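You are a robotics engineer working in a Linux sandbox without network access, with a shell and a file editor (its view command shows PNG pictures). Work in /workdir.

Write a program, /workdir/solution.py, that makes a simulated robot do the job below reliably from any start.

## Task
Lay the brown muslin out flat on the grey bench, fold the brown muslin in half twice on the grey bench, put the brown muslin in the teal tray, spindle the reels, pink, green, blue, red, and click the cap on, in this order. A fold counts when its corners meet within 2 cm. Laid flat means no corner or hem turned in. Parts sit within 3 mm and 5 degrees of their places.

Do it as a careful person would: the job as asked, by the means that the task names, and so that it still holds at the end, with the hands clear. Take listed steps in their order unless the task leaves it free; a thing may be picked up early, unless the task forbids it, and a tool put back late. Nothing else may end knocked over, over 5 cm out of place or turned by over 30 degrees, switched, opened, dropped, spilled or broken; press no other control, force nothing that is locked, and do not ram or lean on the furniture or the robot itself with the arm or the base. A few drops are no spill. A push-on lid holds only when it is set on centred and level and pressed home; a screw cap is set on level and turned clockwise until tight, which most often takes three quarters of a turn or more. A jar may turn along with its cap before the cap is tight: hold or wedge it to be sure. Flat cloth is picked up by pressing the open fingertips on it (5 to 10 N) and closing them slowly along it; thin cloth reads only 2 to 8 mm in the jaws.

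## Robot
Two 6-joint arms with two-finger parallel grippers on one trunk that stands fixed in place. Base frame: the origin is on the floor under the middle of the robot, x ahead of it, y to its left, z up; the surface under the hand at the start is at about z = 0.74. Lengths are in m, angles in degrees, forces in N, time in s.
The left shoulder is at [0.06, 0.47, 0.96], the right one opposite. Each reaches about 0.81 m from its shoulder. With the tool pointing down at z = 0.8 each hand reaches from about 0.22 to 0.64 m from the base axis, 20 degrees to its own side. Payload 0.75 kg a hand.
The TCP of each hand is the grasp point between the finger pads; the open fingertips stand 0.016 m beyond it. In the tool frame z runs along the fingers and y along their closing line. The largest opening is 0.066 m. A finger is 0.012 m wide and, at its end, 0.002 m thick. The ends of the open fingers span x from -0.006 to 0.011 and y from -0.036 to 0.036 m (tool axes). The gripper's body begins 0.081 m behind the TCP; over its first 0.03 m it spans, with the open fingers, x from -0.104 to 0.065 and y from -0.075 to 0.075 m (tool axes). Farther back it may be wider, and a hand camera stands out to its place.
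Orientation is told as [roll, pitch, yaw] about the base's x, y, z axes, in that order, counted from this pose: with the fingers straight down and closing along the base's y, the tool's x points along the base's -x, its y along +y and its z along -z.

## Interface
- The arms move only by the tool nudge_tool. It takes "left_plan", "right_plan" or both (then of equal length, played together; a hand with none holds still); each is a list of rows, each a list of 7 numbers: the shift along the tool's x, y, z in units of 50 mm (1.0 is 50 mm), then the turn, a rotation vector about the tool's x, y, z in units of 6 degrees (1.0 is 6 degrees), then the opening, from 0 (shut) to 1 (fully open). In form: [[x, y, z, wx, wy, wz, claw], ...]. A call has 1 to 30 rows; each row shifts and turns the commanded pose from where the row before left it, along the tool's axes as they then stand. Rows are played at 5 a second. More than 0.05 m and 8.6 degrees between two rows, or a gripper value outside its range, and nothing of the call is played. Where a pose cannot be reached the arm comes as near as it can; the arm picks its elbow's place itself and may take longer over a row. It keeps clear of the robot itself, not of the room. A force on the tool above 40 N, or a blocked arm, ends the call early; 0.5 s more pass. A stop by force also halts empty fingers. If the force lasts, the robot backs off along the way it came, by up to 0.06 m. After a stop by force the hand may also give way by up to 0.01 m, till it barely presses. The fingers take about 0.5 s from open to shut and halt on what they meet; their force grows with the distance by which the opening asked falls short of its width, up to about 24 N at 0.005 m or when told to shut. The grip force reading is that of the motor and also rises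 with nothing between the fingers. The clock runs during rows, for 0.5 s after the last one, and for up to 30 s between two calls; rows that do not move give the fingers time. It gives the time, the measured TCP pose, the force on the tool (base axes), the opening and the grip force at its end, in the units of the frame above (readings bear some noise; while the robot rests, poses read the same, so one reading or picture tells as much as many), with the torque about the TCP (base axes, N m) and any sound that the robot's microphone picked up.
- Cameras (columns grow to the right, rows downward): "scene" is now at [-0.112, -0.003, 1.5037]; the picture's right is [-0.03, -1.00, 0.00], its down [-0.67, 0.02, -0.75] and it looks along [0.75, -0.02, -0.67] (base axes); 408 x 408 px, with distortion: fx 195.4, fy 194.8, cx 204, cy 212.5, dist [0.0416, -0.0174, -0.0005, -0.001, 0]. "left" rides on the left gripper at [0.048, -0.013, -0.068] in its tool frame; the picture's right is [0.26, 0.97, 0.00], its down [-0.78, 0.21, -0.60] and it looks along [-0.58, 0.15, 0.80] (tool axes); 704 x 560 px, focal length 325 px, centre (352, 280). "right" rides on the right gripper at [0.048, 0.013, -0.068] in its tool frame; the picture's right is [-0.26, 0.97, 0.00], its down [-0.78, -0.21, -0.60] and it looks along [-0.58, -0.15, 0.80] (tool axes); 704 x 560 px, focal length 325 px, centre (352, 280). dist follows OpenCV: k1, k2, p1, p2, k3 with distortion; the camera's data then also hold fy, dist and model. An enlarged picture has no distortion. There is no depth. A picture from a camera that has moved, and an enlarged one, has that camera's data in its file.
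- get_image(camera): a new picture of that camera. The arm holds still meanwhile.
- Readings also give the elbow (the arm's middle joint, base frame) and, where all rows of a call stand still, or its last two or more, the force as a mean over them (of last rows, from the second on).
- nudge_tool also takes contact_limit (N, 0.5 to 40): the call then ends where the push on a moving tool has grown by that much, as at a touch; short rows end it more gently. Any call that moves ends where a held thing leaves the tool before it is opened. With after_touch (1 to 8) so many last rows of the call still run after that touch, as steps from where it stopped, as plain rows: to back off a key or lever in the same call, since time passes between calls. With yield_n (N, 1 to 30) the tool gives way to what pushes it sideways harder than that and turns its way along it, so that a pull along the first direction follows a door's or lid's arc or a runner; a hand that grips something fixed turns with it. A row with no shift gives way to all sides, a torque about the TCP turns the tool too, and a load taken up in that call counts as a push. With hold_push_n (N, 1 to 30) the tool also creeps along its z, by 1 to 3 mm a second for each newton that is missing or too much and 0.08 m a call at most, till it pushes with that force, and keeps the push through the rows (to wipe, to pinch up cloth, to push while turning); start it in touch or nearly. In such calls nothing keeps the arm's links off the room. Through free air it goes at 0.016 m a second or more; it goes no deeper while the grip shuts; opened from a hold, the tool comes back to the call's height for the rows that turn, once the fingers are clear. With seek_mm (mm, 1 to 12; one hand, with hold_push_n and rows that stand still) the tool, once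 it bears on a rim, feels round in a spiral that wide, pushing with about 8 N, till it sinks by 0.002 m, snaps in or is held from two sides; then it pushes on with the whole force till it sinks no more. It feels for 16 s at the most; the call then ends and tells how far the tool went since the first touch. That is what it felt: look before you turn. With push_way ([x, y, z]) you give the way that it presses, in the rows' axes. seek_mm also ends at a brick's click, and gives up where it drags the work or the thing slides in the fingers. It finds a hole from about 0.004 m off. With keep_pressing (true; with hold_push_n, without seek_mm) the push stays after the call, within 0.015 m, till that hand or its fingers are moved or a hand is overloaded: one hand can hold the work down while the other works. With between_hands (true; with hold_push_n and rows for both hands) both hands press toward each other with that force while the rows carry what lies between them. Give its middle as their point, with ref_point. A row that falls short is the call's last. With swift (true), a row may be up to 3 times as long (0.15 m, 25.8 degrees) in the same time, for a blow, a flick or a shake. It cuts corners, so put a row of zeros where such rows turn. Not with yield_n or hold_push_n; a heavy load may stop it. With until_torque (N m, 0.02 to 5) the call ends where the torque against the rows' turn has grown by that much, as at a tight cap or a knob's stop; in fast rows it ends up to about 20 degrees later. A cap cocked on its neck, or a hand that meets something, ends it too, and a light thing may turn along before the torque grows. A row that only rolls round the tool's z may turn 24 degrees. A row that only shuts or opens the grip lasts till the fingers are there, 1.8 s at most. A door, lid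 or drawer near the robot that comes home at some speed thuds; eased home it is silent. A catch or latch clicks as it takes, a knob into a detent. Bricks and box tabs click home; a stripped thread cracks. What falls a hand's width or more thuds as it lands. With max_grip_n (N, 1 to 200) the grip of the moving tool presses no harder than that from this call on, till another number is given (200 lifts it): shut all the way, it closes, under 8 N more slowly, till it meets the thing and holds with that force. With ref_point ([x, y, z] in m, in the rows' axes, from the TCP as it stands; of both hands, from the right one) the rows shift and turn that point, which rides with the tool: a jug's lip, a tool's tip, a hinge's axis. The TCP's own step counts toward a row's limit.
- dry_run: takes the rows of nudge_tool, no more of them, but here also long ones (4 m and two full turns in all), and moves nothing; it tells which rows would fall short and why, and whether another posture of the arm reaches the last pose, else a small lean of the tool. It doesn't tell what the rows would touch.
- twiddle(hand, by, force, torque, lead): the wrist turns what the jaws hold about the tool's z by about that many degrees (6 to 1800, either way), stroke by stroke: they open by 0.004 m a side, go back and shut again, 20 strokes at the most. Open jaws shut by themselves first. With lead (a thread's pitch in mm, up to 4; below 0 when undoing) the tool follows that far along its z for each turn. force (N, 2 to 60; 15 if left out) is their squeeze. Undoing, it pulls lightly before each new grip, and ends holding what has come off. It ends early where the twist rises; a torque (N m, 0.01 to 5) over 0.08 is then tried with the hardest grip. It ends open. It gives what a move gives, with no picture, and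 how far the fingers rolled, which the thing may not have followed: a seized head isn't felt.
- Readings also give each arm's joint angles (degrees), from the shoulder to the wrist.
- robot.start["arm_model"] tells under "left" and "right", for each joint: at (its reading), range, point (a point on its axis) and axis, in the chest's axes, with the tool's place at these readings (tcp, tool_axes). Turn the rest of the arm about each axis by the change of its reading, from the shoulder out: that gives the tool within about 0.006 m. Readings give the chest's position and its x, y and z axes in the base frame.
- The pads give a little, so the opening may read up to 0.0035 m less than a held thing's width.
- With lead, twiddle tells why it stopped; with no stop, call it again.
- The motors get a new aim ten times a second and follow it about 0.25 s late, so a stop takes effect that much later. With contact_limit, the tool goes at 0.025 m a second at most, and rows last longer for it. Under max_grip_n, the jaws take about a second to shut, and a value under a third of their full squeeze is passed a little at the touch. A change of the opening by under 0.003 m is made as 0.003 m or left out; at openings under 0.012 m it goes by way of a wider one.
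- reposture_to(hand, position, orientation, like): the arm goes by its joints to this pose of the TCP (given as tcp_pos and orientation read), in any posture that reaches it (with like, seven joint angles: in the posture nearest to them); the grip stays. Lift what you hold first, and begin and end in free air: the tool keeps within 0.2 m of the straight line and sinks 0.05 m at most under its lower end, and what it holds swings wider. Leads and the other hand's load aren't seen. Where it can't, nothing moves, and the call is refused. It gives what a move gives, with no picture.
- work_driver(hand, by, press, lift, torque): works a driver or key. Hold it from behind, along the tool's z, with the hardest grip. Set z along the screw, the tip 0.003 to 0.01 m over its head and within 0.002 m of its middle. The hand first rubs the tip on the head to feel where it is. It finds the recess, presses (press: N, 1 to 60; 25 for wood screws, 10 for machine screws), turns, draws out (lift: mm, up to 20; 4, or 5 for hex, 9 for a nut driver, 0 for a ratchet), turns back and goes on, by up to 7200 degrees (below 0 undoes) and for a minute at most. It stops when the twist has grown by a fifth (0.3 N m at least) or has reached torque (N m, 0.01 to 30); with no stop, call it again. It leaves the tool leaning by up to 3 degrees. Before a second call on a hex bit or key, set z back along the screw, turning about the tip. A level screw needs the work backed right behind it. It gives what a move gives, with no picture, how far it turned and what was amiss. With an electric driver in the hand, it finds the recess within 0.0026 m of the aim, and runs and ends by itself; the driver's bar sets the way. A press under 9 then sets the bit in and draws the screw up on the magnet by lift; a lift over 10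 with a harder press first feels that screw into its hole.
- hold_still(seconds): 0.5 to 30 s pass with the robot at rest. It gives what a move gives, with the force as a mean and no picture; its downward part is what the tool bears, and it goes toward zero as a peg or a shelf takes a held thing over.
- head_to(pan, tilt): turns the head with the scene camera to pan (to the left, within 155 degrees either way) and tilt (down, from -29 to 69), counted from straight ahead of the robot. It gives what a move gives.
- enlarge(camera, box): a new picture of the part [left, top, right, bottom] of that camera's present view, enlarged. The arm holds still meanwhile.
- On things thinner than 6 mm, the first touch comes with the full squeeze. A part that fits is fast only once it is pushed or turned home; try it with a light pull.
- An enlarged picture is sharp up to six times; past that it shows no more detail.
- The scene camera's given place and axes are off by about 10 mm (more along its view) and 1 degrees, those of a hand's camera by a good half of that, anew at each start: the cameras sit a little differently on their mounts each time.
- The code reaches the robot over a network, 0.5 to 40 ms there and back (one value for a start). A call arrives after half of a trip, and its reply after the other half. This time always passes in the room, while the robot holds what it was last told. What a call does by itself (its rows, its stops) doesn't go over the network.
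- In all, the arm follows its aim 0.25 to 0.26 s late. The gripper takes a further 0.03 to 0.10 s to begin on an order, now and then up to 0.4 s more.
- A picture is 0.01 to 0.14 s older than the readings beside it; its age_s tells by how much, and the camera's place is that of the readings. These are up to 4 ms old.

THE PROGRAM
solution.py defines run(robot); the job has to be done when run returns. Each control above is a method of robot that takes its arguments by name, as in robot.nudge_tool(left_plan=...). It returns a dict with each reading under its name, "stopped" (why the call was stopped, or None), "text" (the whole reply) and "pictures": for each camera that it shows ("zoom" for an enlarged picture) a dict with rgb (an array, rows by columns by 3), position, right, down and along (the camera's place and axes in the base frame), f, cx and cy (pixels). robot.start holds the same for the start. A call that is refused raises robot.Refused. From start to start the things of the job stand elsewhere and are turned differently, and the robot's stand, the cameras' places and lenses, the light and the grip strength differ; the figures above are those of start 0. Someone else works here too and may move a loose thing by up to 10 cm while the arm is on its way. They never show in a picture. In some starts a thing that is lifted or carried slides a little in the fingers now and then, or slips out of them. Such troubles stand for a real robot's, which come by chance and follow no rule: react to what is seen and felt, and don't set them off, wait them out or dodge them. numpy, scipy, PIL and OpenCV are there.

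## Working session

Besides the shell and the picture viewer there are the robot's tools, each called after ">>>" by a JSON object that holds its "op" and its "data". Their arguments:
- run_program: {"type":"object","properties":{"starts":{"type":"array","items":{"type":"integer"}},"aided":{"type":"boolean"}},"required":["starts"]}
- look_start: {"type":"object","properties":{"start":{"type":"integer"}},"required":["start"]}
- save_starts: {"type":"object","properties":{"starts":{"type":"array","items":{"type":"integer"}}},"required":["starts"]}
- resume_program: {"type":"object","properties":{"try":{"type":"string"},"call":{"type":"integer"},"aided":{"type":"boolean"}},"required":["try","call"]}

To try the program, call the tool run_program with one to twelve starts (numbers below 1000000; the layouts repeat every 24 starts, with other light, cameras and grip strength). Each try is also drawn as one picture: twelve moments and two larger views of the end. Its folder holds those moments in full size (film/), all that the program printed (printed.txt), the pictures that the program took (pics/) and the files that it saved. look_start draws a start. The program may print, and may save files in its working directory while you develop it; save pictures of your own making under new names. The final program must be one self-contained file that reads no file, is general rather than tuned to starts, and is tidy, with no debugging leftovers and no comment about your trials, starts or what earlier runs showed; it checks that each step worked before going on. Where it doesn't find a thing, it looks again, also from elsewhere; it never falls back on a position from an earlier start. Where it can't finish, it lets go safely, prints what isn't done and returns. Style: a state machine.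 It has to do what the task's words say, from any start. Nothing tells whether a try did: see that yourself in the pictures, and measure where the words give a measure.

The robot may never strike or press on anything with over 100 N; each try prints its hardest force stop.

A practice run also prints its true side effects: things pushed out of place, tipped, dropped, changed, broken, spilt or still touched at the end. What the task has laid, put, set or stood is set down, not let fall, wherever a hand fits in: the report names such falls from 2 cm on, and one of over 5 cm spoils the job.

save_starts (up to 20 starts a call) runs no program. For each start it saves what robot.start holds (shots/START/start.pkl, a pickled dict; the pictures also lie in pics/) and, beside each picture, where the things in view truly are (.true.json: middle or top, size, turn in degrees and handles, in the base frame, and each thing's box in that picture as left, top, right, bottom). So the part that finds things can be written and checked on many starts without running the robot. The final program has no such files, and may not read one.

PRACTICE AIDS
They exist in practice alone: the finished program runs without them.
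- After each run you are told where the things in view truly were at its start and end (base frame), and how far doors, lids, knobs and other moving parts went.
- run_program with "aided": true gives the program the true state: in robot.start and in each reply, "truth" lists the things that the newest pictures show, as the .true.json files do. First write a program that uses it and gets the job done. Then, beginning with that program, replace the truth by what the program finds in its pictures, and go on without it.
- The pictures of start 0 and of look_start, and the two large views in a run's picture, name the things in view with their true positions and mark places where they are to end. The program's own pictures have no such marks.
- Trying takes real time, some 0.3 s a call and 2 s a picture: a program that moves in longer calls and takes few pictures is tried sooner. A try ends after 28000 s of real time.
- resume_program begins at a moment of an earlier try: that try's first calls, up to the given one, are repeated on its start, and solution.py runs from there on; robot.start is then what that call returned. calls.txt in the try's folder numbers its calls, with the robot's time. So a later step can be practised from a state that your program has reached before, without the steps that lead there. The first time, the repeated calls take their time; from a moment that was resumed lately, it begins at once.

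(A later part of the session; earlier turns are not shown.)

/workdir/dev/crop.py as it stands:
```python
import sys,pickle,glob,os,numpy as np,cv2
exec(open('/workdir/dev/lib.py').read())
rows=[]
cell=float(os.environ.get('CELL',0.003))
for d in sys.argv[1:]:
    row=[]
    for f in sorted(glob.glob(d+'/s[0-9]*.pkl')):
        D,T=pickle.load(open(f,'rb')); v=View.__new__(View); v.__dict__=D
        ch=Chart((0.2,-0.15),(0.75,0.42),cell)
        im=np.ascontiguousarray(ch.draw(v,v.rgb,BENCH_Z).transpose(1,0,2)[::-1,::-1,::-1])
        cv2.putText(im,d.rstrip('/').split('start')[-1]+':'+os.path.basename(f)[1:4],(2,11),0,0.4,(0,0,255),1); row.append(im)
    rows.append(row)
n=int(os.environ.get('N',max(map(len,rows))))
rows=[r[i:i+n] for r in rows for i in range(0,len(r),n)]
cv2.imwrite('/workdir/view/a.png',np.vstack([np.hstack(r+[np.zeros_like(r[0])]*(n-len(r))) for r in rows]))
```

View /workdir/view/a.png

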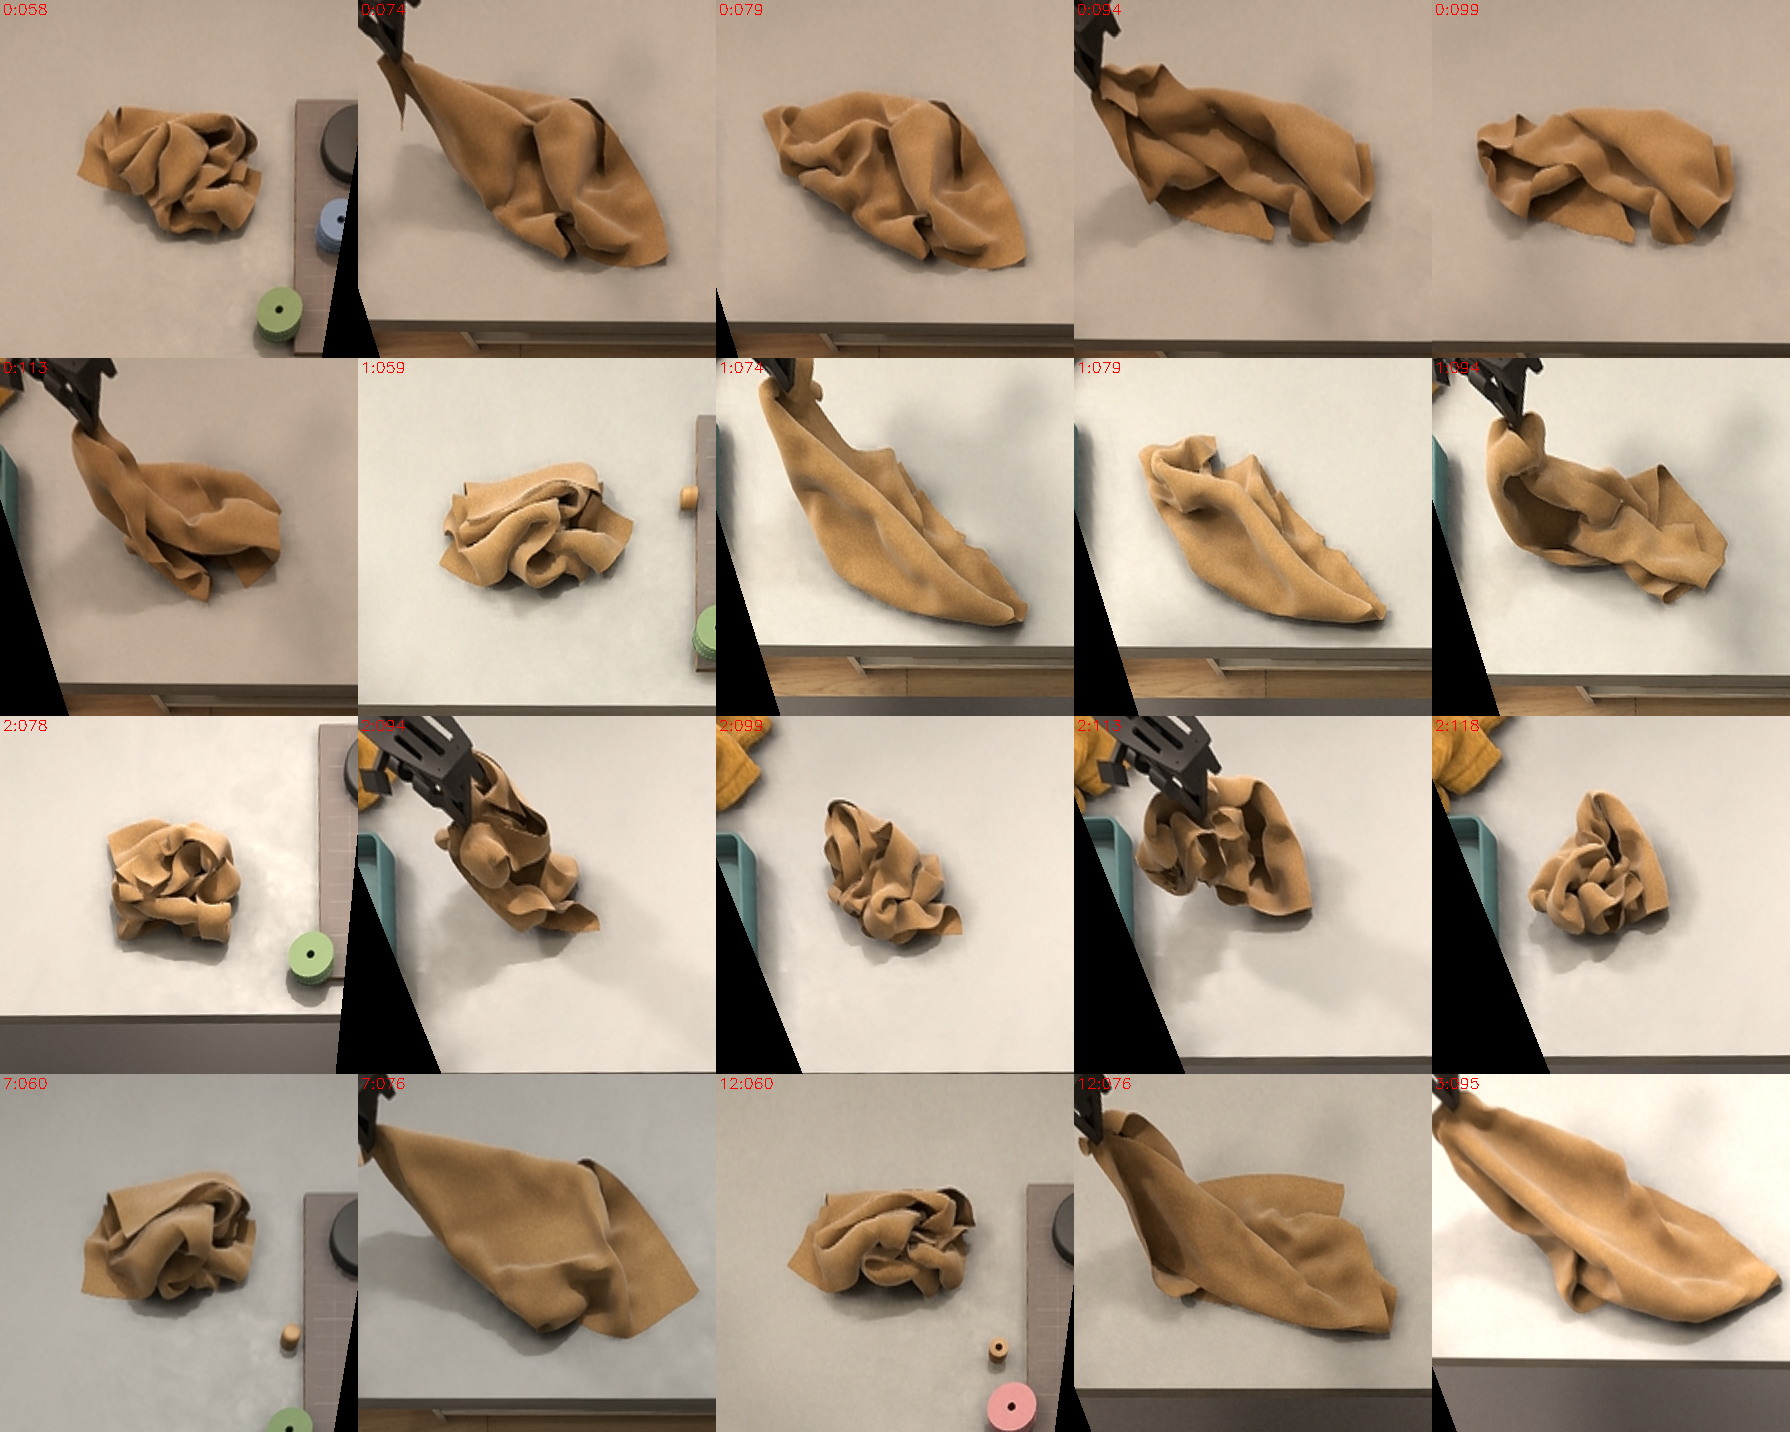

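```bash
cd /workdir && sed -n '/# -- spreading/,/# -- folding/p' dev/g_across.py.txt; ls runs | grep -E "^11[0-3]" | tr '\n' ' '; CELL=0.003 N=12 python dev/crop.py runs/110_start*
```

```text
    # -- spreading

    def open_further(self, sheet):
        """One step toward flat: lay the cloth out by a hem if one shows, else open it crosswise."""
        hem = self.plan_hem(sheet) if sheet.share > (0.7 if self.laid_by_hem else 0.3) else None
        self.laid_by_hem = False
        if hem:
            self.lay_by_hem(sheet, *hem)
            self.laid_by_hem = True
        else:
            self.open_crosswise(self.lift_by_a_corner(sheet))

    def lift_by_a_corner(self, sheet):
        choices = [(grip.cost / 3 + corner_doubt(tip) / 2 - 25 * norm(tip.point - sheet.middle) + self.chance.random(), hand, grip)
                   for tip in sheet.tips() for hand in HANDS for grip in [self.plan_grip(hand, sheet, tip.point, tip)] if grip]
        if not choices:
            raise Trouble("no part of the muslin is within reach")
        _, hand, grip = min(choices, key=lambda choice: choice[0])
        self.hover({hand: grip})
        self.take(hand, grip)
        axes = pointing(self.rig.arms[hand].heading_to(sheet.middle))
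        self.glide({hand: (at_height((self.rig.tip(hand)[:2] + sheet.middle) / 2, BENCH_Z + 0.2), axes)})
        self.glide({hand: (at_height(self.place + (0.1, 0.11), BENCH_Z + 0.47), axes)})
        return hand

    def open_crosswise(self, hand):
        """One hand holds the cloth by a corner. The other takes it beside the opposite one, and both lay it out."""
        rig, other = self.rig, OTHER[hand]
        first, last = ((self.front + 0.08, 0.21), (self.front + 0.2, self.right + 0.02)) if hand == "right" else (
            (self.front + 0.1, self.right + 0.05), (self.front + 0.2, self.right + 0.42))
        first, last = np.array(first), np.array(last)
        axes = pointing(rig.arms[hand].heading_to((first + last) / 2))
        route = [(at_height(first + t * (last - first), BENCH_Z + up), axes)
                 for t, up in ((0, 0.46), (0.15, 0.42), (0.4, 0.33), (0.65, 0.24), (0.85, 0.17), (1, 0.13))]
        self.glide({hand: route[0]})
        self.carry({hand: route[1:]}, step=0.025)
        sheet = self.see()
        end = sheet.tip_toward(heading(first - last)).index
        beside = [sheet.edge[(end + k * round(0.06 / sheet.STEP)) % len(sheet.edge)] for k in (1, -1)]
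        grips = [grip for point in beside for grip in [self.plan_grip(other, sheet, point)] if grip]
        if not grips:
            raise Trouble("the trailing end of the muslin is out of reach")
        grip = min(grips, key=lambda grip: grip.cost)
        self.hover({other: grip})
        self.take(other, grip)
        apart = np.clip(norm(rig.tip("left") - rig.tip("right")) - 0.02, 0.22, 0.4)
        axes = {h: pointing(-SIDE[h] * 35) for h in HANDS}
        self.glide({h: (np.array([self.front + 0.08, self.right + 0.22 + SIDE[h] * apart / 2, BENCH_Z + 0.3]), axes[h])
                    for h in HANDS})
        apart = self.stretch(0.43)
        self.lay({h: np.array([self.front + 0.29, self.right + 0.02 + apart * (h == "left"), BENCH_Z]) for h in HANDS},
                 axes, toward(0), 0.24)
        self.release(HANDS)

    def plan_hem(self, sheet):
        """Both hands' tips and grips for the pair of tips that looks most like the ends of a hem, or None."""
        choices, grips = [], {}
        for a, b in itertools.permutations(sheet.tips(), 2):
            length = norm(b.point - a.point)
            bow = np.abs((sheet.arc(a.index, b.index) - a.point) @ perp(unit(b.point - a.point))).max()
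            if 0.26 < length < 0.365 and bow < 0.04:
                tips = dict(zip(("right", "left"), sorted((a, b), key=lambda tip: tip.point[1])))
                for hand, tip in tips.items():
                    if (hand, tip.index) not in grips:
                        grips[hand, tip.index] = self.plan_grip(hand, sheet, tip.point, tip)
                pair = {hand: grips[hand, tip.index] for hand, tip in tips.items()}
                if all(pair.values()):
                    doubt = abs(length - 0.338) / 0.02 + bow / 0.012 + corner_doubt(a) + corner_doubt(b)
                    choices.append((doubt + sum(grip.cost for grip in pair.values()) / 4 + self.chance.random(), tips, pair))
                log('  hem', f3(a.point), f3(b.point), f3(choices[-1][0], 1) if all(pair.values()) else None)  #D
        return min(choices, key=lambda choice: choice[0])[1:] if choices else None

    def take_both(self, grips):
        if not all(grips.values()):
            raise Trouble("the muslin is out of reach")
        self.hover(grips)
        return {hand: self.take(hand, grip) for hand, grip in grips.items()}

    def lay_by_hem(self, sheet, tips, grips):
        """Lift the cloth by the ends of a hem. Held by two true corners, it is laid flat; else so that two come to lie open."""
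        hem = tips["left"].point - tips["right"].point
        grips = self.take_both(grips)
        held_well = (sheet.share > 0.7 and norm(tips["left"].corner - tips["right"].corner) > CLOTH_SIDE - 0.02
                     and all(is_square(tips[h]) and grips[h].kind == "across" for h in HANDS)
                     and (sheet.middle - tips["right"].point)[0] > 0.1 and abs(heading(hem) - 90) < 35)
        axes = {h: pointing(np.clip(wrap(yaw_of(g.axes) + 90 - heading(hem)), -70, 70)) for h, g in grips.items()}
        span = grips["left"].spot - grips["right"].spot
        apart, centre = min(norm(span) - 0.02, HEM_SPAN), grips["right"].spot + span / 2
        middle = self.place[1] + CLOTH_SIDE / 2 - 0.02
        self.glide({h: (at_height(centre + SIDE[h] * apart / 2 * unit(span) + 0.4 * (sheet.middle - centre), BENCH_Z + 0.15),
                        grips[h].axes) for h in HANDS})
        self.glide({h: (np.array([self.front + 0.12, middle + SIDE[h] * apart / 2, BENCH_Z + 0.33]), axes[h]) for h in HANDS})
        log('  lay', 'fine' if held_well else 'rough')  #D
        if held_well:
            self.lay_toward_robot(middle, axes)
        else:
            self.drape(middle, self.stretch(HEM_SPAN), axes, OPEN_DRAPE)
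        self.release(HANDS)

    def lay_toward_robot(self, middle, axes):
        """Lay the cloth out from the back of the bench, anew if its free corners do not come to lie open."""
        length = CLOTH_SIDE - 0.02
        ends = {h: np.array([self.place[0] + 0.015, middle + SIDE[h] * HEM_SPAN / 2, BENCH_Z]) for h in HANDS}
        room = next((room for room in np.arange(1.15, 1.0, -0.025) if self.rig.arms["right"].leaned_to_reach(
            ends["right"] + length * np.array([room, 0, LAY_ROUTE[0][1]]), axes["right"], 78) is not None), 1.0)
        routes = {h: [(end + length * np.array([min(back, room), 0.0, up]), axes[h]) for back, up in LAY_ROUTE]
                  for h, end in ends.items()}
        for _ in range(3):
            self.glide({h: route[0] for h, route in routes.items()})
            self.carry({h: route[1:] for h, route in routes.items()}, step=0.022)
            far = [sheet.tip_toward(way) for sheet in [self.see()] for way in (-45, 45)]
            if all(is_square(tip) and tip.corner[0] > ends["right"][0] + length - 0.02 for tip in far):
                return

    def drape(self, middle, apart, axes, route):
        """Hang the cloth in front of the bench and draw it up over the edge, which strokes its hem out."""
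        for part, step in zip(route, (0.03, 0.023)):
            self.carry({h: [(np.array([self.front + x, middle + SIDE[h] * apart / 2, BENCH_Z + up]), axes[h]) for x, up in part]
                        for h in HANDS}, step)

    # -- folding
110_start0 110_start1 110_start12 110_start2 110_start20 110_start3 110_start5 110_start7 111_start1 112_start1 113_start0 113_start1 113_start12 113_start2 113_start3 113_start7 
```

View /workdir/view/a.png

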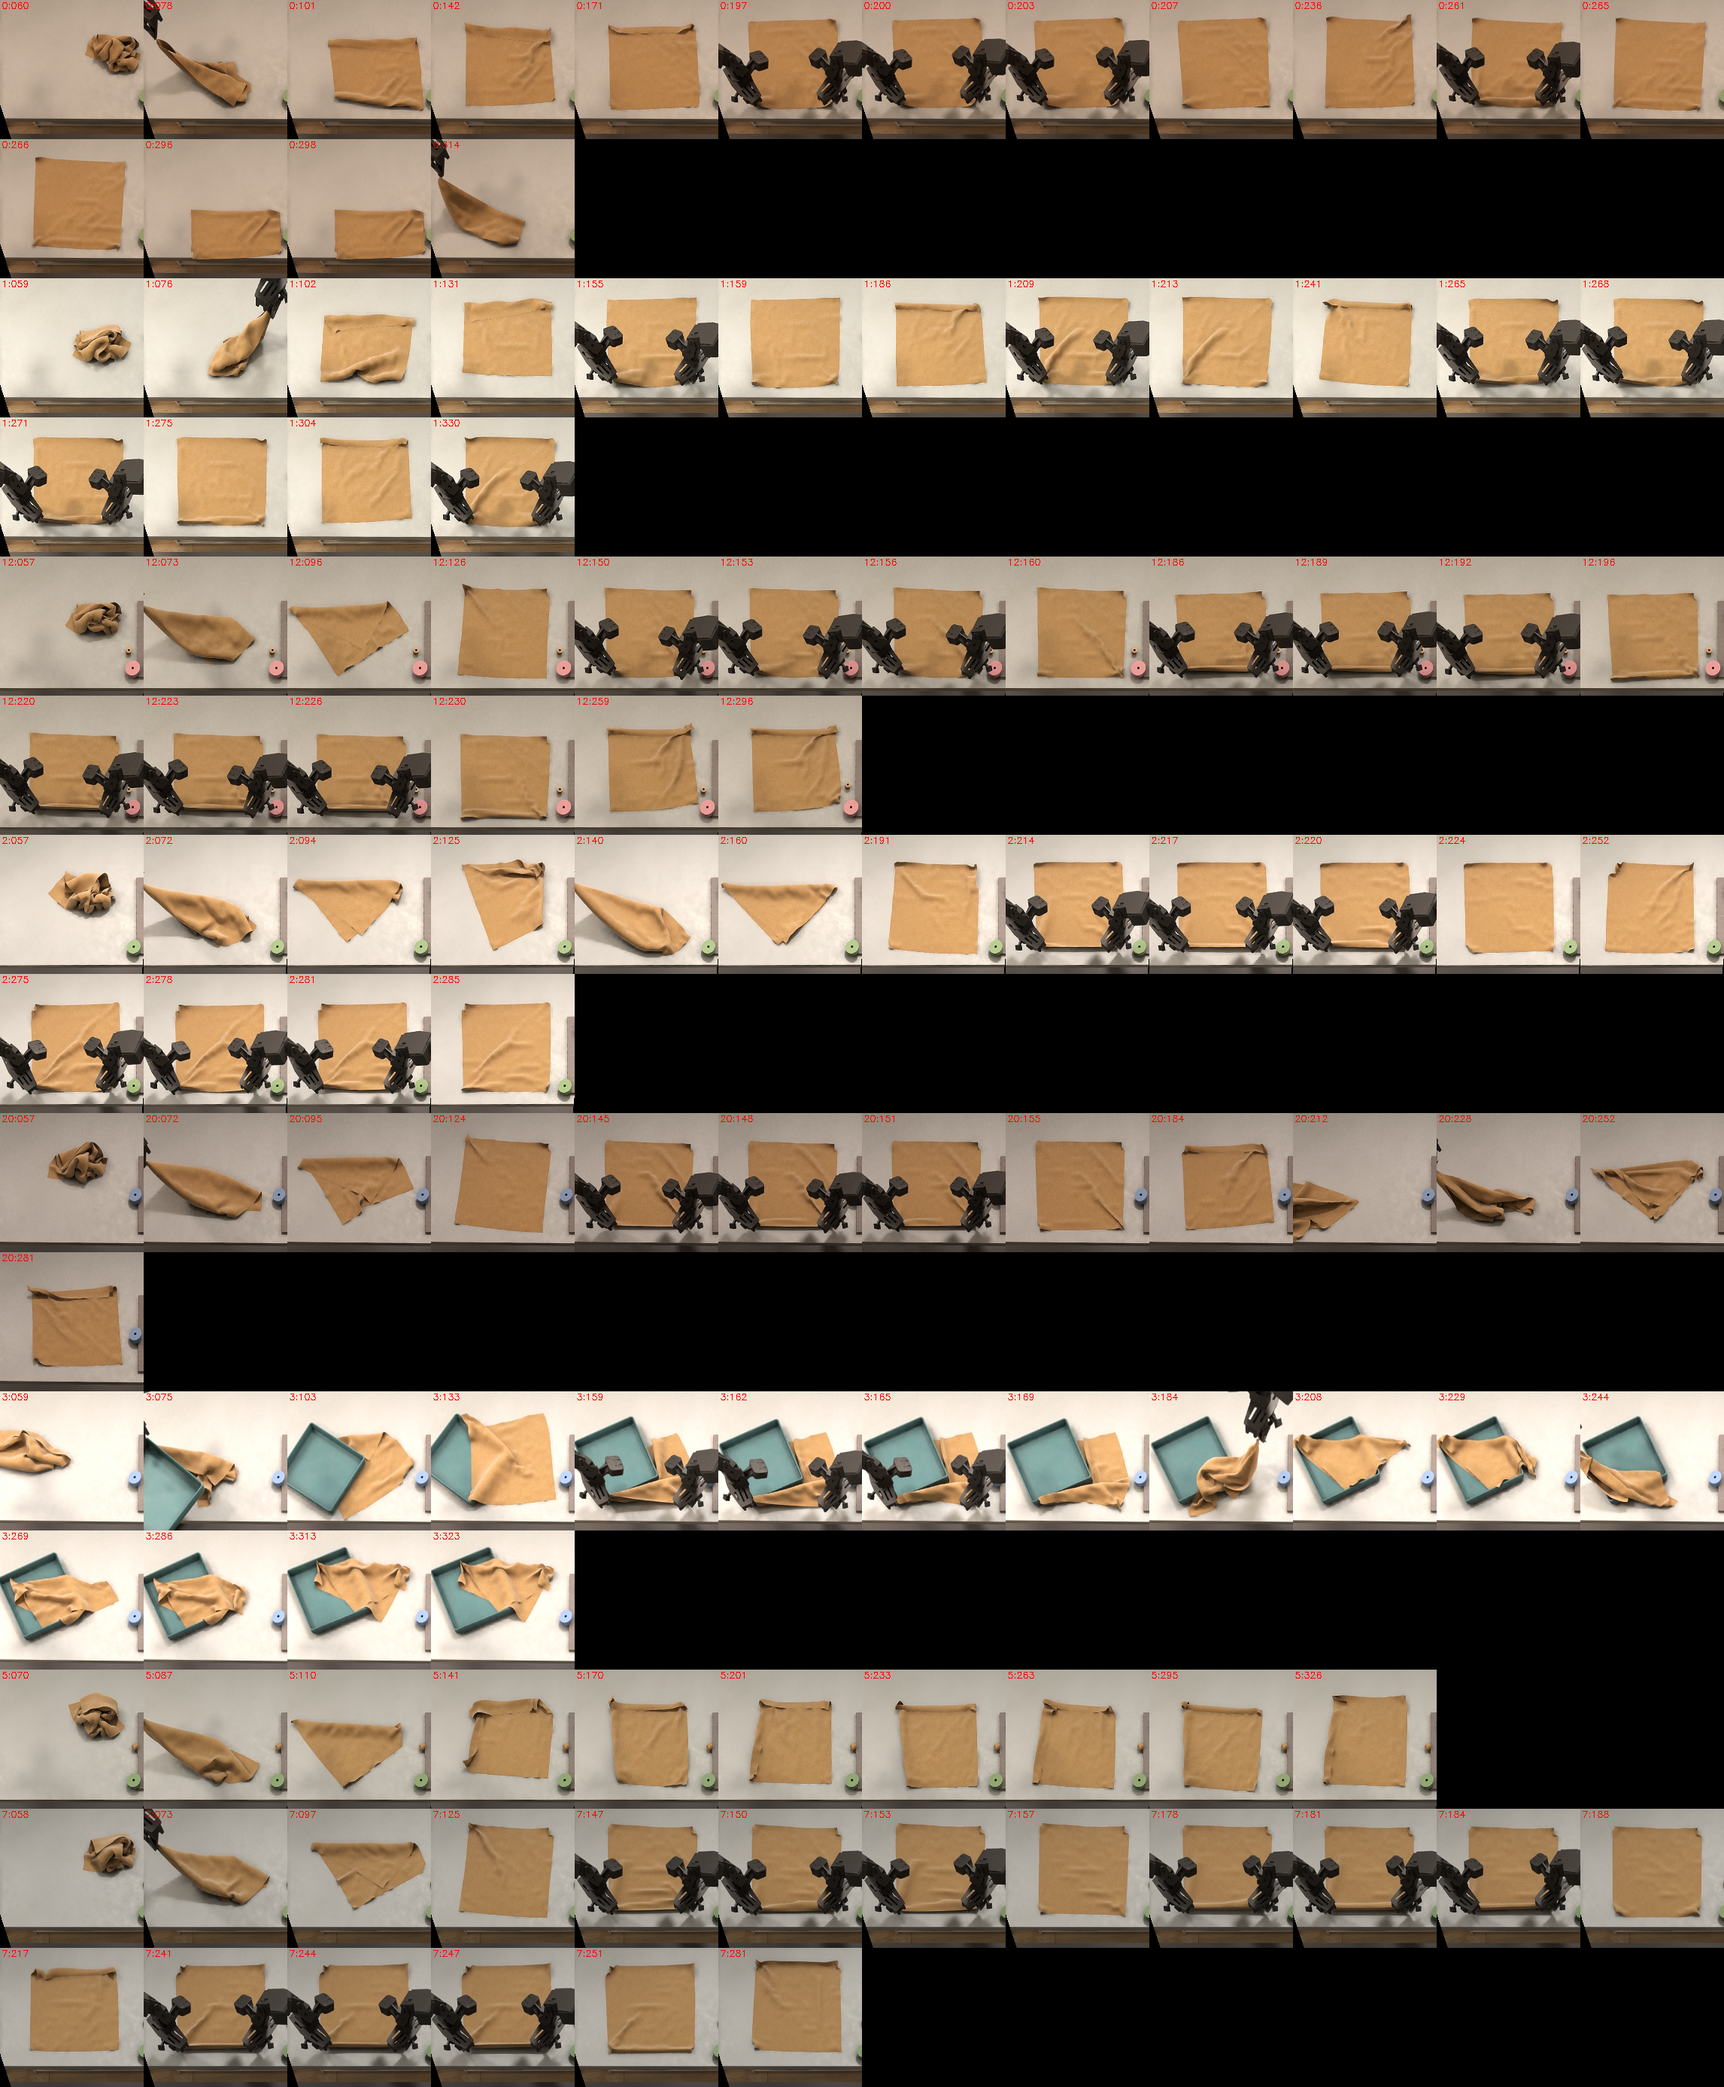

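```bash
cd /workdir && sed -n '1,/# -- carrying/p' dev/g_across.py.txt | grep -v '^$' | sed -n '1,20p;/# -- taking hold/,$p'; diff <(cat dev/c_across.py.txt) src/c_vision.py; for s in 0 1 2 5 7 12 20; do echo "--- $s"; grep -E "pressed|shut| lay " runs/110_start$s/log.txt | head -9 | cut -c1-150; done
```

```text
# ---------------------------------------------------------------- the muslin
# The open fingers stand on both sides of a tip ("across"), both on the cloth ("on"), or on it along an edge ("along").
Grip = namedtuple("Grip", "cost target spot axes opening kind")
STRADDLE_OPENING, STRADDLE_PRESS, BITE = 0.064, 5.0, 0.017
PINCH_OPENING, PINCH_PRESS = 0.042, 6.0
EDGE_INSET = 0.012      # a grip at an edge lies that far inside it
HEM_SPAN = 0.329        # between the fingertips, when they hold a hem taut
CLOSE_SPAN = 0.152      # between the fingertips, when they hold the second crease
CLOSE_LEAN = 24.0       # the right hand then leans that far, to leave room for the left
FOUR_LAYERS = 0.002     # the least that they read in the jaws
# Distance still to go and height of a hand that lays a hanging cloth out behind it, in cloth lengths.
LAY_ROUTE = ((1.15, 1.06), (1.15, 0.92), (0.8, 0.85), (0.57, 0.64), (0.36, 0.43), (0.18, 0.22), (0.06, 0.1), (0.0, 0.055))
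# Distance from the bench's front edge and height of hands that hang the cloth before that edge and draw it up over it.
OPEN_DRAPE = ((0.07, 0.33), (0.02, 0.36), (-0.05, 0.36)), ((-0.05, 0.25), (0.05, 0.23), (0.15, 0.18), (0.26, 0.09), (0.325, 0.035), (0.355, 0.016))
FOLDED_DRAPE = ((0.07, 0.21), (-0.04, 0.21), (-0.04, 0.1)), ((0.03, 0.085), (0.1, 0.05), (0.155, 0.025), (0.175, 0.01))
# The same for the twice folded cloth, at the bench's edge and at the tray's wall, with the tilt of the right hand.
SQUARE_DRAPE = ((-0.035, 0.2, 0), (-0.035, 0.1, 0)), ((0.03, 0.088, 0), (0.1, 0.05, -12), (0.15, 0.025, -25), (0.172, 0.011, -25))
TRAY_DRAPE = ((-0.035, 0.23, 0), (-0.035, 0.13, 0)), ((0.03, 0.118, 0), (0.1, 0.08, 0), (0.16, 0.043, 0), (0.19, 0.016, 0))
def bench_pose(spot, axes, rise=0.0):
    """The pose with the fingertips that far above the spot."""
    # -- taking hold
    def fits(self, hand, spot, axes, opening):
        fingers = spot + np.outer((1, -1), opening / 2 * axes[:2, 1])
        return (fingers[:, 0].min() > self.front + 0.002 and fingers[:, 1].min() > self.right - 0.065
                and clearance(hand, bench_pose(spot, axes), opening, self.posts) > 0.006)
    @staticmethod
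    def straddles(sheet, tip, yaw):
        """Spots and openings for a grip across the tip, the best first."""
        ways = ((sheet.straddle_spot(tip, yaw, opening, share * BITE), opening)
                for share in (1.0, 0.85, 0.7) for opening in (STRADDLE_OPENING, 0.054))
        return ((spot, opening) for spot, opening in ways if spot is not None)
    def plan_grip(self, hand, sheet, target, tip=None):
        """The best way for that hand to take the cloth at the target, or None; across the tip, if there is one."""
        arm, options = self.rig.arms[hand], []
        ahead = arm.heading_to(target)
        for yaw in ahead + np.arange(-110, 111, 10):
            askew = abs(wrap(yaw - heading(tip.inward), 180)) if tip else 0.0
            strain = askew / 40 + abs(yaw - ahead) / 150
            if tip and askew < 35:
                options += [(strain + rank / 5, yaw, spot, opening, "across")
                            for rank, (spot, opening) in enumerate(self.straddles(sheet, tip, yaw))]
            spot = sheet.pinch_spot(target, yaw, PINCH_OPENING)
            if spot is not None:
                options.append((strain + 100 * norm(spot - target), yaw, spot, PINCH_OPENING, "on"))
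        best = None
        for cost, yaw, spot, opening, kind in sorted(options, key=lambda option: option[0]):
            if best and cost >= best.cost:
                break
            axes = arm.level_grip(at_height(spot, BENCH_Z), yaw)
            if axes is not None and self.fits(hand, spot, axes, opening):
                grip = Grip(cost + (lean_of(axes) / 25) ** 2, target, spot, axes, opening, kind)
                best = grip if best is None or grip.cost < best.cost else best
        return best
    def edge_grip(self, hand, point, inward, yaw, lean=0.0, kind="along"):
        """The grip just inside that point of an edge, or None."""
        spot = point + EDGE_INSET * inward
        axes = self.rig.arms[hand].level_grip(at_height(spot, BENCH_Z), yaw, lean)
        if axes is None or not self.fits(hand, spot, axes, PINCH_OPENING):
            return None
        return Grip(0.0, point, spot, axes, PINCH_OPENING, kind)
    def hover(self, grips):
        travel(self.rig, {h: hover_pose(g) for h, g in grips.items()}, 0.86,
               opening={h: STRADDLE_OPENING for h in grips}, step=0.045)
    def aim(self, hand, grip):
        """The grip as the hand's own camera sees it from just above."""
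        sheet, yaw = self.see_close(hand, grip.spot), yaw_of(grip.axes)
        if grip.kind == "along":
            shift = sheet.edge_shift(grip.target, unit(grip.spot - grip.target), 0.0, 0.024)
            return grip._replace(target=grip.target + shift, spot=grip.spot + shift)
        tips = [tip for tip in sheet.tips(0.024) if grip.kind == "across" and norm(tip.point - grip.target) < 0.03]
        for tip in sorted(tips, key=lambda tip: norm(tip.point - grip.target)):
            for spot, opening in self.straddles(sheet, tip, yaw):
                if self.fits(hand, spot, grip.axes, opening):
                    return grip._replace(target=tip.point, spot=spot, opening=opening)
        spot = sheet.pinch_spot(grip.spot, yaw, PINCH_OPENING)
        if spot is None or norm(spot - grip.spot) > 0.035 or not self.fits(hand, spot, grip.axes, PINCH_OPENING):
            raise Trouble("the muslin is not where it was seen")
        return grip._replace(spot=spot, opening=PINCH_OPENING, kind="on")
    def holds(self, hand):
        return self.rig.jaws[hand] == 0 and self.rig.opening(hand) > 0.0005
    def take(self, hand, grip):
        """From just above, press the open fingertips down and shut them slowly; gives the grip as it was made."""
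        rig = self.rig
        for _ in range(3):
            grip = self.aim(hand, grip)
            opening, press = grip.opening, STRADDLE_PRESS if grip.kind == "across" else PINCH_PRESS
            down = bench_pose(grip.spot, grip.axes)
            rig.move({hand: bench_pose(grip.spot, grip.axes, 0.015)}, within=0.002, opening={hand: opening})
            if norm(rig.pose(hand)[0] - down[0]) > 0.025:
                raise Trouble("a hand did not get down to the muslin")
            rig.follow({hand: [down, rig.arms[hand].pressing_pose(*down, -0.7 * press * UP)]}, step=0.008, pressing=True)
            rig.set_jaws({hand: opening}, rows=2, **pushing_down(rig, hand, press))
            log('  pressed', grip.kind, f3(grip.spot), 'yaw', round(yaw_of(grip.axes)), st(rig, hand))  #D
            for _ in range(4):
                if not rig.set_jaws({hand: 0.0}, rows=1 + int(rig.jaws[hand] / 0.007), **pushing_down(rig, hand, press)):
                    break
                rig.jaws[hand], rig.aim[hand] = rig.opening(hand), read_pose(rig.reading, hand)
            rig.follow({hand: [down, bench_pose(grip.spot, grip.axes, 0.015)]}, step=0.012)
            log('  shut', st(rig, hand)); save(f'g{rig.ncall:03d}', rig.look(hand))  #D
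            if self.holds(hand):
                return grip
            rig.move({hand: hover_pose(grip)}, opening={hand: STRADDLE_OPENING})
        raise Trouble("the fingers did not catch the muslin")
    # -- carrying
280a281,284
>     def beside(self, index, run):
>         """The point of the outline that far anticlockwise from one of its points."""
>         return self.edge[(index + round(run / self.STEP)) % len(self.edge)]
> 
323,339d326
< 
<     def straddle_spot(self, tip, yaw, opening, bite):
<         """The spot where the open fingertips stand on the bench with a tip between them, or None.
< 
<         bite is how far a square corner would stick out beyond the fingers."""
<         inward = toward(yaw) * np.sign(toward(yaw) @ tip.inward)
<         along, across = np.arange(-0.012, 0.05, 0.001), np.arange(-0.042, 0.042, 0.001)
<         cloth = self.inside(tip.point + along[:, None, None] * inward + across[:, None] * perp(inward)) > self.chart.cell / 2
<         row = int(np.searchsorted(np.cumsum(cloth.sum(1)) * 1e-6, bite ** 2))
<         if not 12 < row < 46:
<             return None
<         taken, band = across[cloth[row]], across[cloth[row - 6:row + 7].any(0)]
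<         spare = (opening - np.ptp(band)) / 2 - 0.003
<         if spare < 0:
<             return None
<         middle = (band[0] + band[-1]) / 2
<         return tip.point + along[row] * inward + np.clip(taken.mean(), middle - spare / 2, middle + spare / 2) * perp(inward)
--- 0
  pressed across [0.537, 0.066] yaw -59 [69 t105.9] left tip[0.5345, 0.0683, 0.744] lean11 F[1.6, -3.0, 9.3] w0.0644
  shut [72 t111.0] left tip[0.5415, 0.0694, 0.7441] lean12 F[0.7, -1.7, 1.3] w0.0012
  pressed on [0.36, 0.037] yaw 30 [86 t131.4] right tip[0.361, 0.0386, 0.745] lean0 F[0.3, -0.7, 12.2] w0.0421
  shut [88 t135.4] right tip[0.3611, 0.0395, 0.7687] lean0 F[2.5, 3.4, -2.2] w0.0074
  pressed across [0.602, -0.08] yaw -5 [108 t165.0] right tip[0.6017, -0.0776, 0.7456] lean38 F[1.4, -1.5, 8.2] w0.0636
  shut [110 t173.9] right tip[0.6019, -0.0765, 0.7687] lean39 F[5.3, 6.3, -3.2] w0.0
  pressed across [0.596, -0.078] yaw -5 [119 t181.4] right tip[0.5957, -0.0776, 0.7456] lean38 F[1.9, 0.8, 8.3] w0.0636
  shut [121 t186.7] right tip[0.5962, -0.0771, 0.7665] lean39 F[5.7, 6.1, -2.5] w0.002
  pressed across [0.584, 0.234] yaw 58 [129 t192.5] left tip[0.5823, 0.2332, 0.7434] lean0 F[1.2, -1.6, 8.9] w0.0636
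--- 1
  pressed across [0.483, -0.086] yaw 101 [68 t104.4] right tip[0.4822, -0.0857, 0.7419] lean0 F[-3.8, -3.3, 6.7] w0.066
  shut [70 t108.6] right tip[0.485, -0.0852, 0.76] lean1 F[2.1, 2.4, -2.1] w0.0016
  pressed on [0.372, 0.109] yaw 0 [83 t129.7] left tip[0.3725, 0.1094, 0.7439] lean0 F[0.5, -2.0, 9.6] w0.0414
  shut [85 t134.3] left tip[0.3718, 0.1102, 0.7633] lean0 F[0.2, 0.2, -2.0] w0.0021
  pressed on [0.565, -0.065] yaw 76 [109 t165.3] right tip[0.5651, -0.0654, 0.7455] lean23 F[1.4, 1.9, 12.1] w0.0414
  shut [111 t174.6] right tip[0.5607, -0.0676, 0.7624] lean23 F[3.3, 1.1, -3.5] w0.0046
  pressed across [0.585, 0.257] yaw 40 [118 t179.6] left tip[0.5857, 0.257, 0.7423] lean0 F[-3.1, 0.9, 6.6] w0.0637
  shut [120 t184.8] left tip[0.5868, 0.2567, 0.7598] lean0 F[1.2, -1.1, -1.4] w0.0014
  lay rough
--- 2
  pressed across [0.514, 0.212] yaw -78 [64 t101.7] left tip[0.5139, 0.2134, 0.7425] lean0 F[-1.5, -0.5, 9.9] w0.0643
  shut [66 t105.9] left tip[0.5168, 0.2145, 0.7622] lean0 F[1.2, -1.2, -2.4] w0.0013
  pressed on [0.356, 0.02] yaw 39 [79 t125.8] right tip[0.3561, 0.0183, 0.7435] lean1 F[-0.8, -2.9, 6.8] w0.042
  shut [81 t135.4] right tip[0.3563, 0.0195, 0.7649] lean0 F[1.5, 2.3, -1.9] w0.0019
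  pressed across [0.516, -0.022] yaw 82 [101 t163.6] right tip[0.5156, -0.0238, 0.7448] lean23 F[3.1, 2.4, 9.6] w0.0634
  shut [103 t167.6] right tip[0.5115, -0.0215, 0.768] lean24 F[0.7, 1.2, -2.8] w0.0025
  pressed across [0.338, 0.185] yaw -7 [108 t171.1] left tip[0.3374, 0.186, 0.7424] lean0 F[1.5, -1.3, 7.0] w0.0643
  shut [111 t177.0] left tip[0.3415, 0.1836, 0.7541] lean1 F[0.5, -0.5, -1.8] w0.0017
  lay rough
--- 5
  pressed across [0.59, 0.136] yaw -91 [79 t118.3] left tip[0.5908, 0.1342, 0.7457] lean27 F[6.3, -4.3, 10.0] w0.0634
  shut [81 t122.7] left tip[0.5885, 0.1345, 0.7647] lean27 F[7.8, -3.4, -1.7] w0.0017
  pressed on [0.391, 0.011] yaw -25 [96 t144.3] right tip[0.3923, 0.0122, 0.7445] lean1 F[2.2, 4.4, 10.8] w0.0418
  shut [98 t151.5] right tip[0.3921, 0.0118, 0.7648] lean1 F[0.8, 1.7, -2.2] w0.0019
  pressed across [0.442, -0.02] yaw 49 [119 t180.1] right tip[0.4416, -0.0203, 0.7443] lean3 F[4.1, 3.8, 10.0] w0.0638
  shut [121 t185.8] right tip[0.4456, -0.0172, 0.7686] lean4 F[5.4, 6.4, -1.4] w0.0021
  pressed on [0.326, 0.177] yaw -11 [127 t189.9] left tip[0.3251, 0.1783, 0.7444] lean0 F[0.2, 0.3, 4.5] w0.0416
  shut [129 t194.7] left tip[0.3248, 0.1754, 0.7618] lean0 F[-0.5, 0.2, -2.2] w0.0019
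  lay rough
--- 7
  pressed across [0.515, 0.076] yaw -50 [65 t100.0] left tip[0.5142, 0.0771, 0.7429] lean6 F[-1.7, 1.5, 7.7] w0.0637
  shut [67 t104.5] left tip[0.5135, 0.0744, 0.7627] lean6 F[2.8, -2.2, -2.1] w0.0016
  pressed on [0.438, -0.042] yaw 29 [81 t124.9] right tip[0.4389, -0.0401, 0.7446] lean1 F[2.7, 2.3, 9.7] w0.042
  shut [83 t132.9] right tip[0.4367, -0.0395, 0.7648] lean0 F[0.4, -0.2, -2.5] w0.0016
  pressed across [0.513, -0.118] yaw 67 [104 t161.7] right tip[0.5124, -0.1179, 0.7431] lean0 F[-1.3, -0.2, 10.4] w0.0636
  shut [106 t166.9] right tip[0.5147, -0.1201, 0.7638] lean0 F[3.6, 2.5, -3.0] w0.0016
  pressed across [0.362, 0.153] yaw -17 [112 t171.1] left tip[0.3613, 0.1516, 0.7434] lean0 F[3.1, -3.8, 5.9] w0.0633
  shut [114 t176.8] left tip[0.3601, 0.1537, 0.7628] lean0 F[0.7, 0.0, -3.5] w0.0016
  lay rough
--- 12
  pressed across [0.477, 0.144] yaw -77 [65 t101.2] left tip[0.4771, 0.1434, 0.743] lean0 F[1.5, -3.1, 7.9] w0.0642
  shut [67 t107.5] left tip[0.4784, 0.1447, 0.7591] lean0 F[0.5, -1.3, -3.2] w0.0013
  pressed on [0.386, 0.026] yaw 47 [81 t128.3] right tip[0.3852, 0.0233, 0.7433] lean3 F[-1.4, -1.0, 7.5] w0.0419
  shut [83 t138.0] right tip[0.3867, 0.0242, 0.7606] lean3 F[1.4, 2.2, -2.0] w0.0019
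  pressed across [0.46, -0.05] yaw 76 [105 t167.6] right tip[0.4589, -0.0502, 0.7414] lean0 F[0.6, 2.8, 10.9] w0.0635
  shut [107 t172.4] right tip[0.4633, -0.0526, 0.7594] lean0 F[3.0, 0.7, -2.2] w0.001
  pressed across [0.291, 0.217] yaw -9 [113 t176.7] left tip[0.2885, 0.2173, 0.7437] lean0 F[2.1, -3.8, 1.4] w0.0637
  shut [115 t182.2] left tip[0.2898, 0.2174, 0.7586] lean1 F[-0.2, 0.7, -3.0] w0.0016
  lay rough
--- 20
  pressed across [0.503, 0.216] yaw -49 [64 t98.9] left tip[0.5025, 0.2182, 0.7426] lean0 F[0.0, -0.8, 8.6] w0.0637
  shut [66 t102.7] left tip[0.5033, 0.2186, 0.7617] lean0 F[1.4, -0.5, -1.7] w0.001
  pressed on [0.374, 0.013] yaw 28 [79 t121.5] right tip[0.373, 0.0127, 0.7437] lean0 F[-0.5, -2.3, 10.0] w0.042
  shut [81 t130.1] right tip[0.372, 0.0135, 0.762] lean0 F[0.8, 1.8, -2.0] w0.0018
  pressed across [0.454, -0.067] yaw 65 [102 t158.1] right tip[0.4531, -0.0685, 0.7417] lean0 F[-0.3, -1.0, 3.9] w0.0637
  shut [104 t164.8] right tip[0.4551, -0.0683, 0.7639] lean0 F[1.6, 2.6, -3.0] w0.001
  pressed across [0.323, 0.198] yaw -17 [109 t167.9] left tip[0.3221, 0.1989, 0.7423] lean0 F[2.2, -2.8, 5.2] w0.064
  shut [111 t172.1] left tip[0.3223, 0.1977, 0.7588] lean1 F[-0.7, 0.3, -2.3] w0.0018
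  lay rough
```

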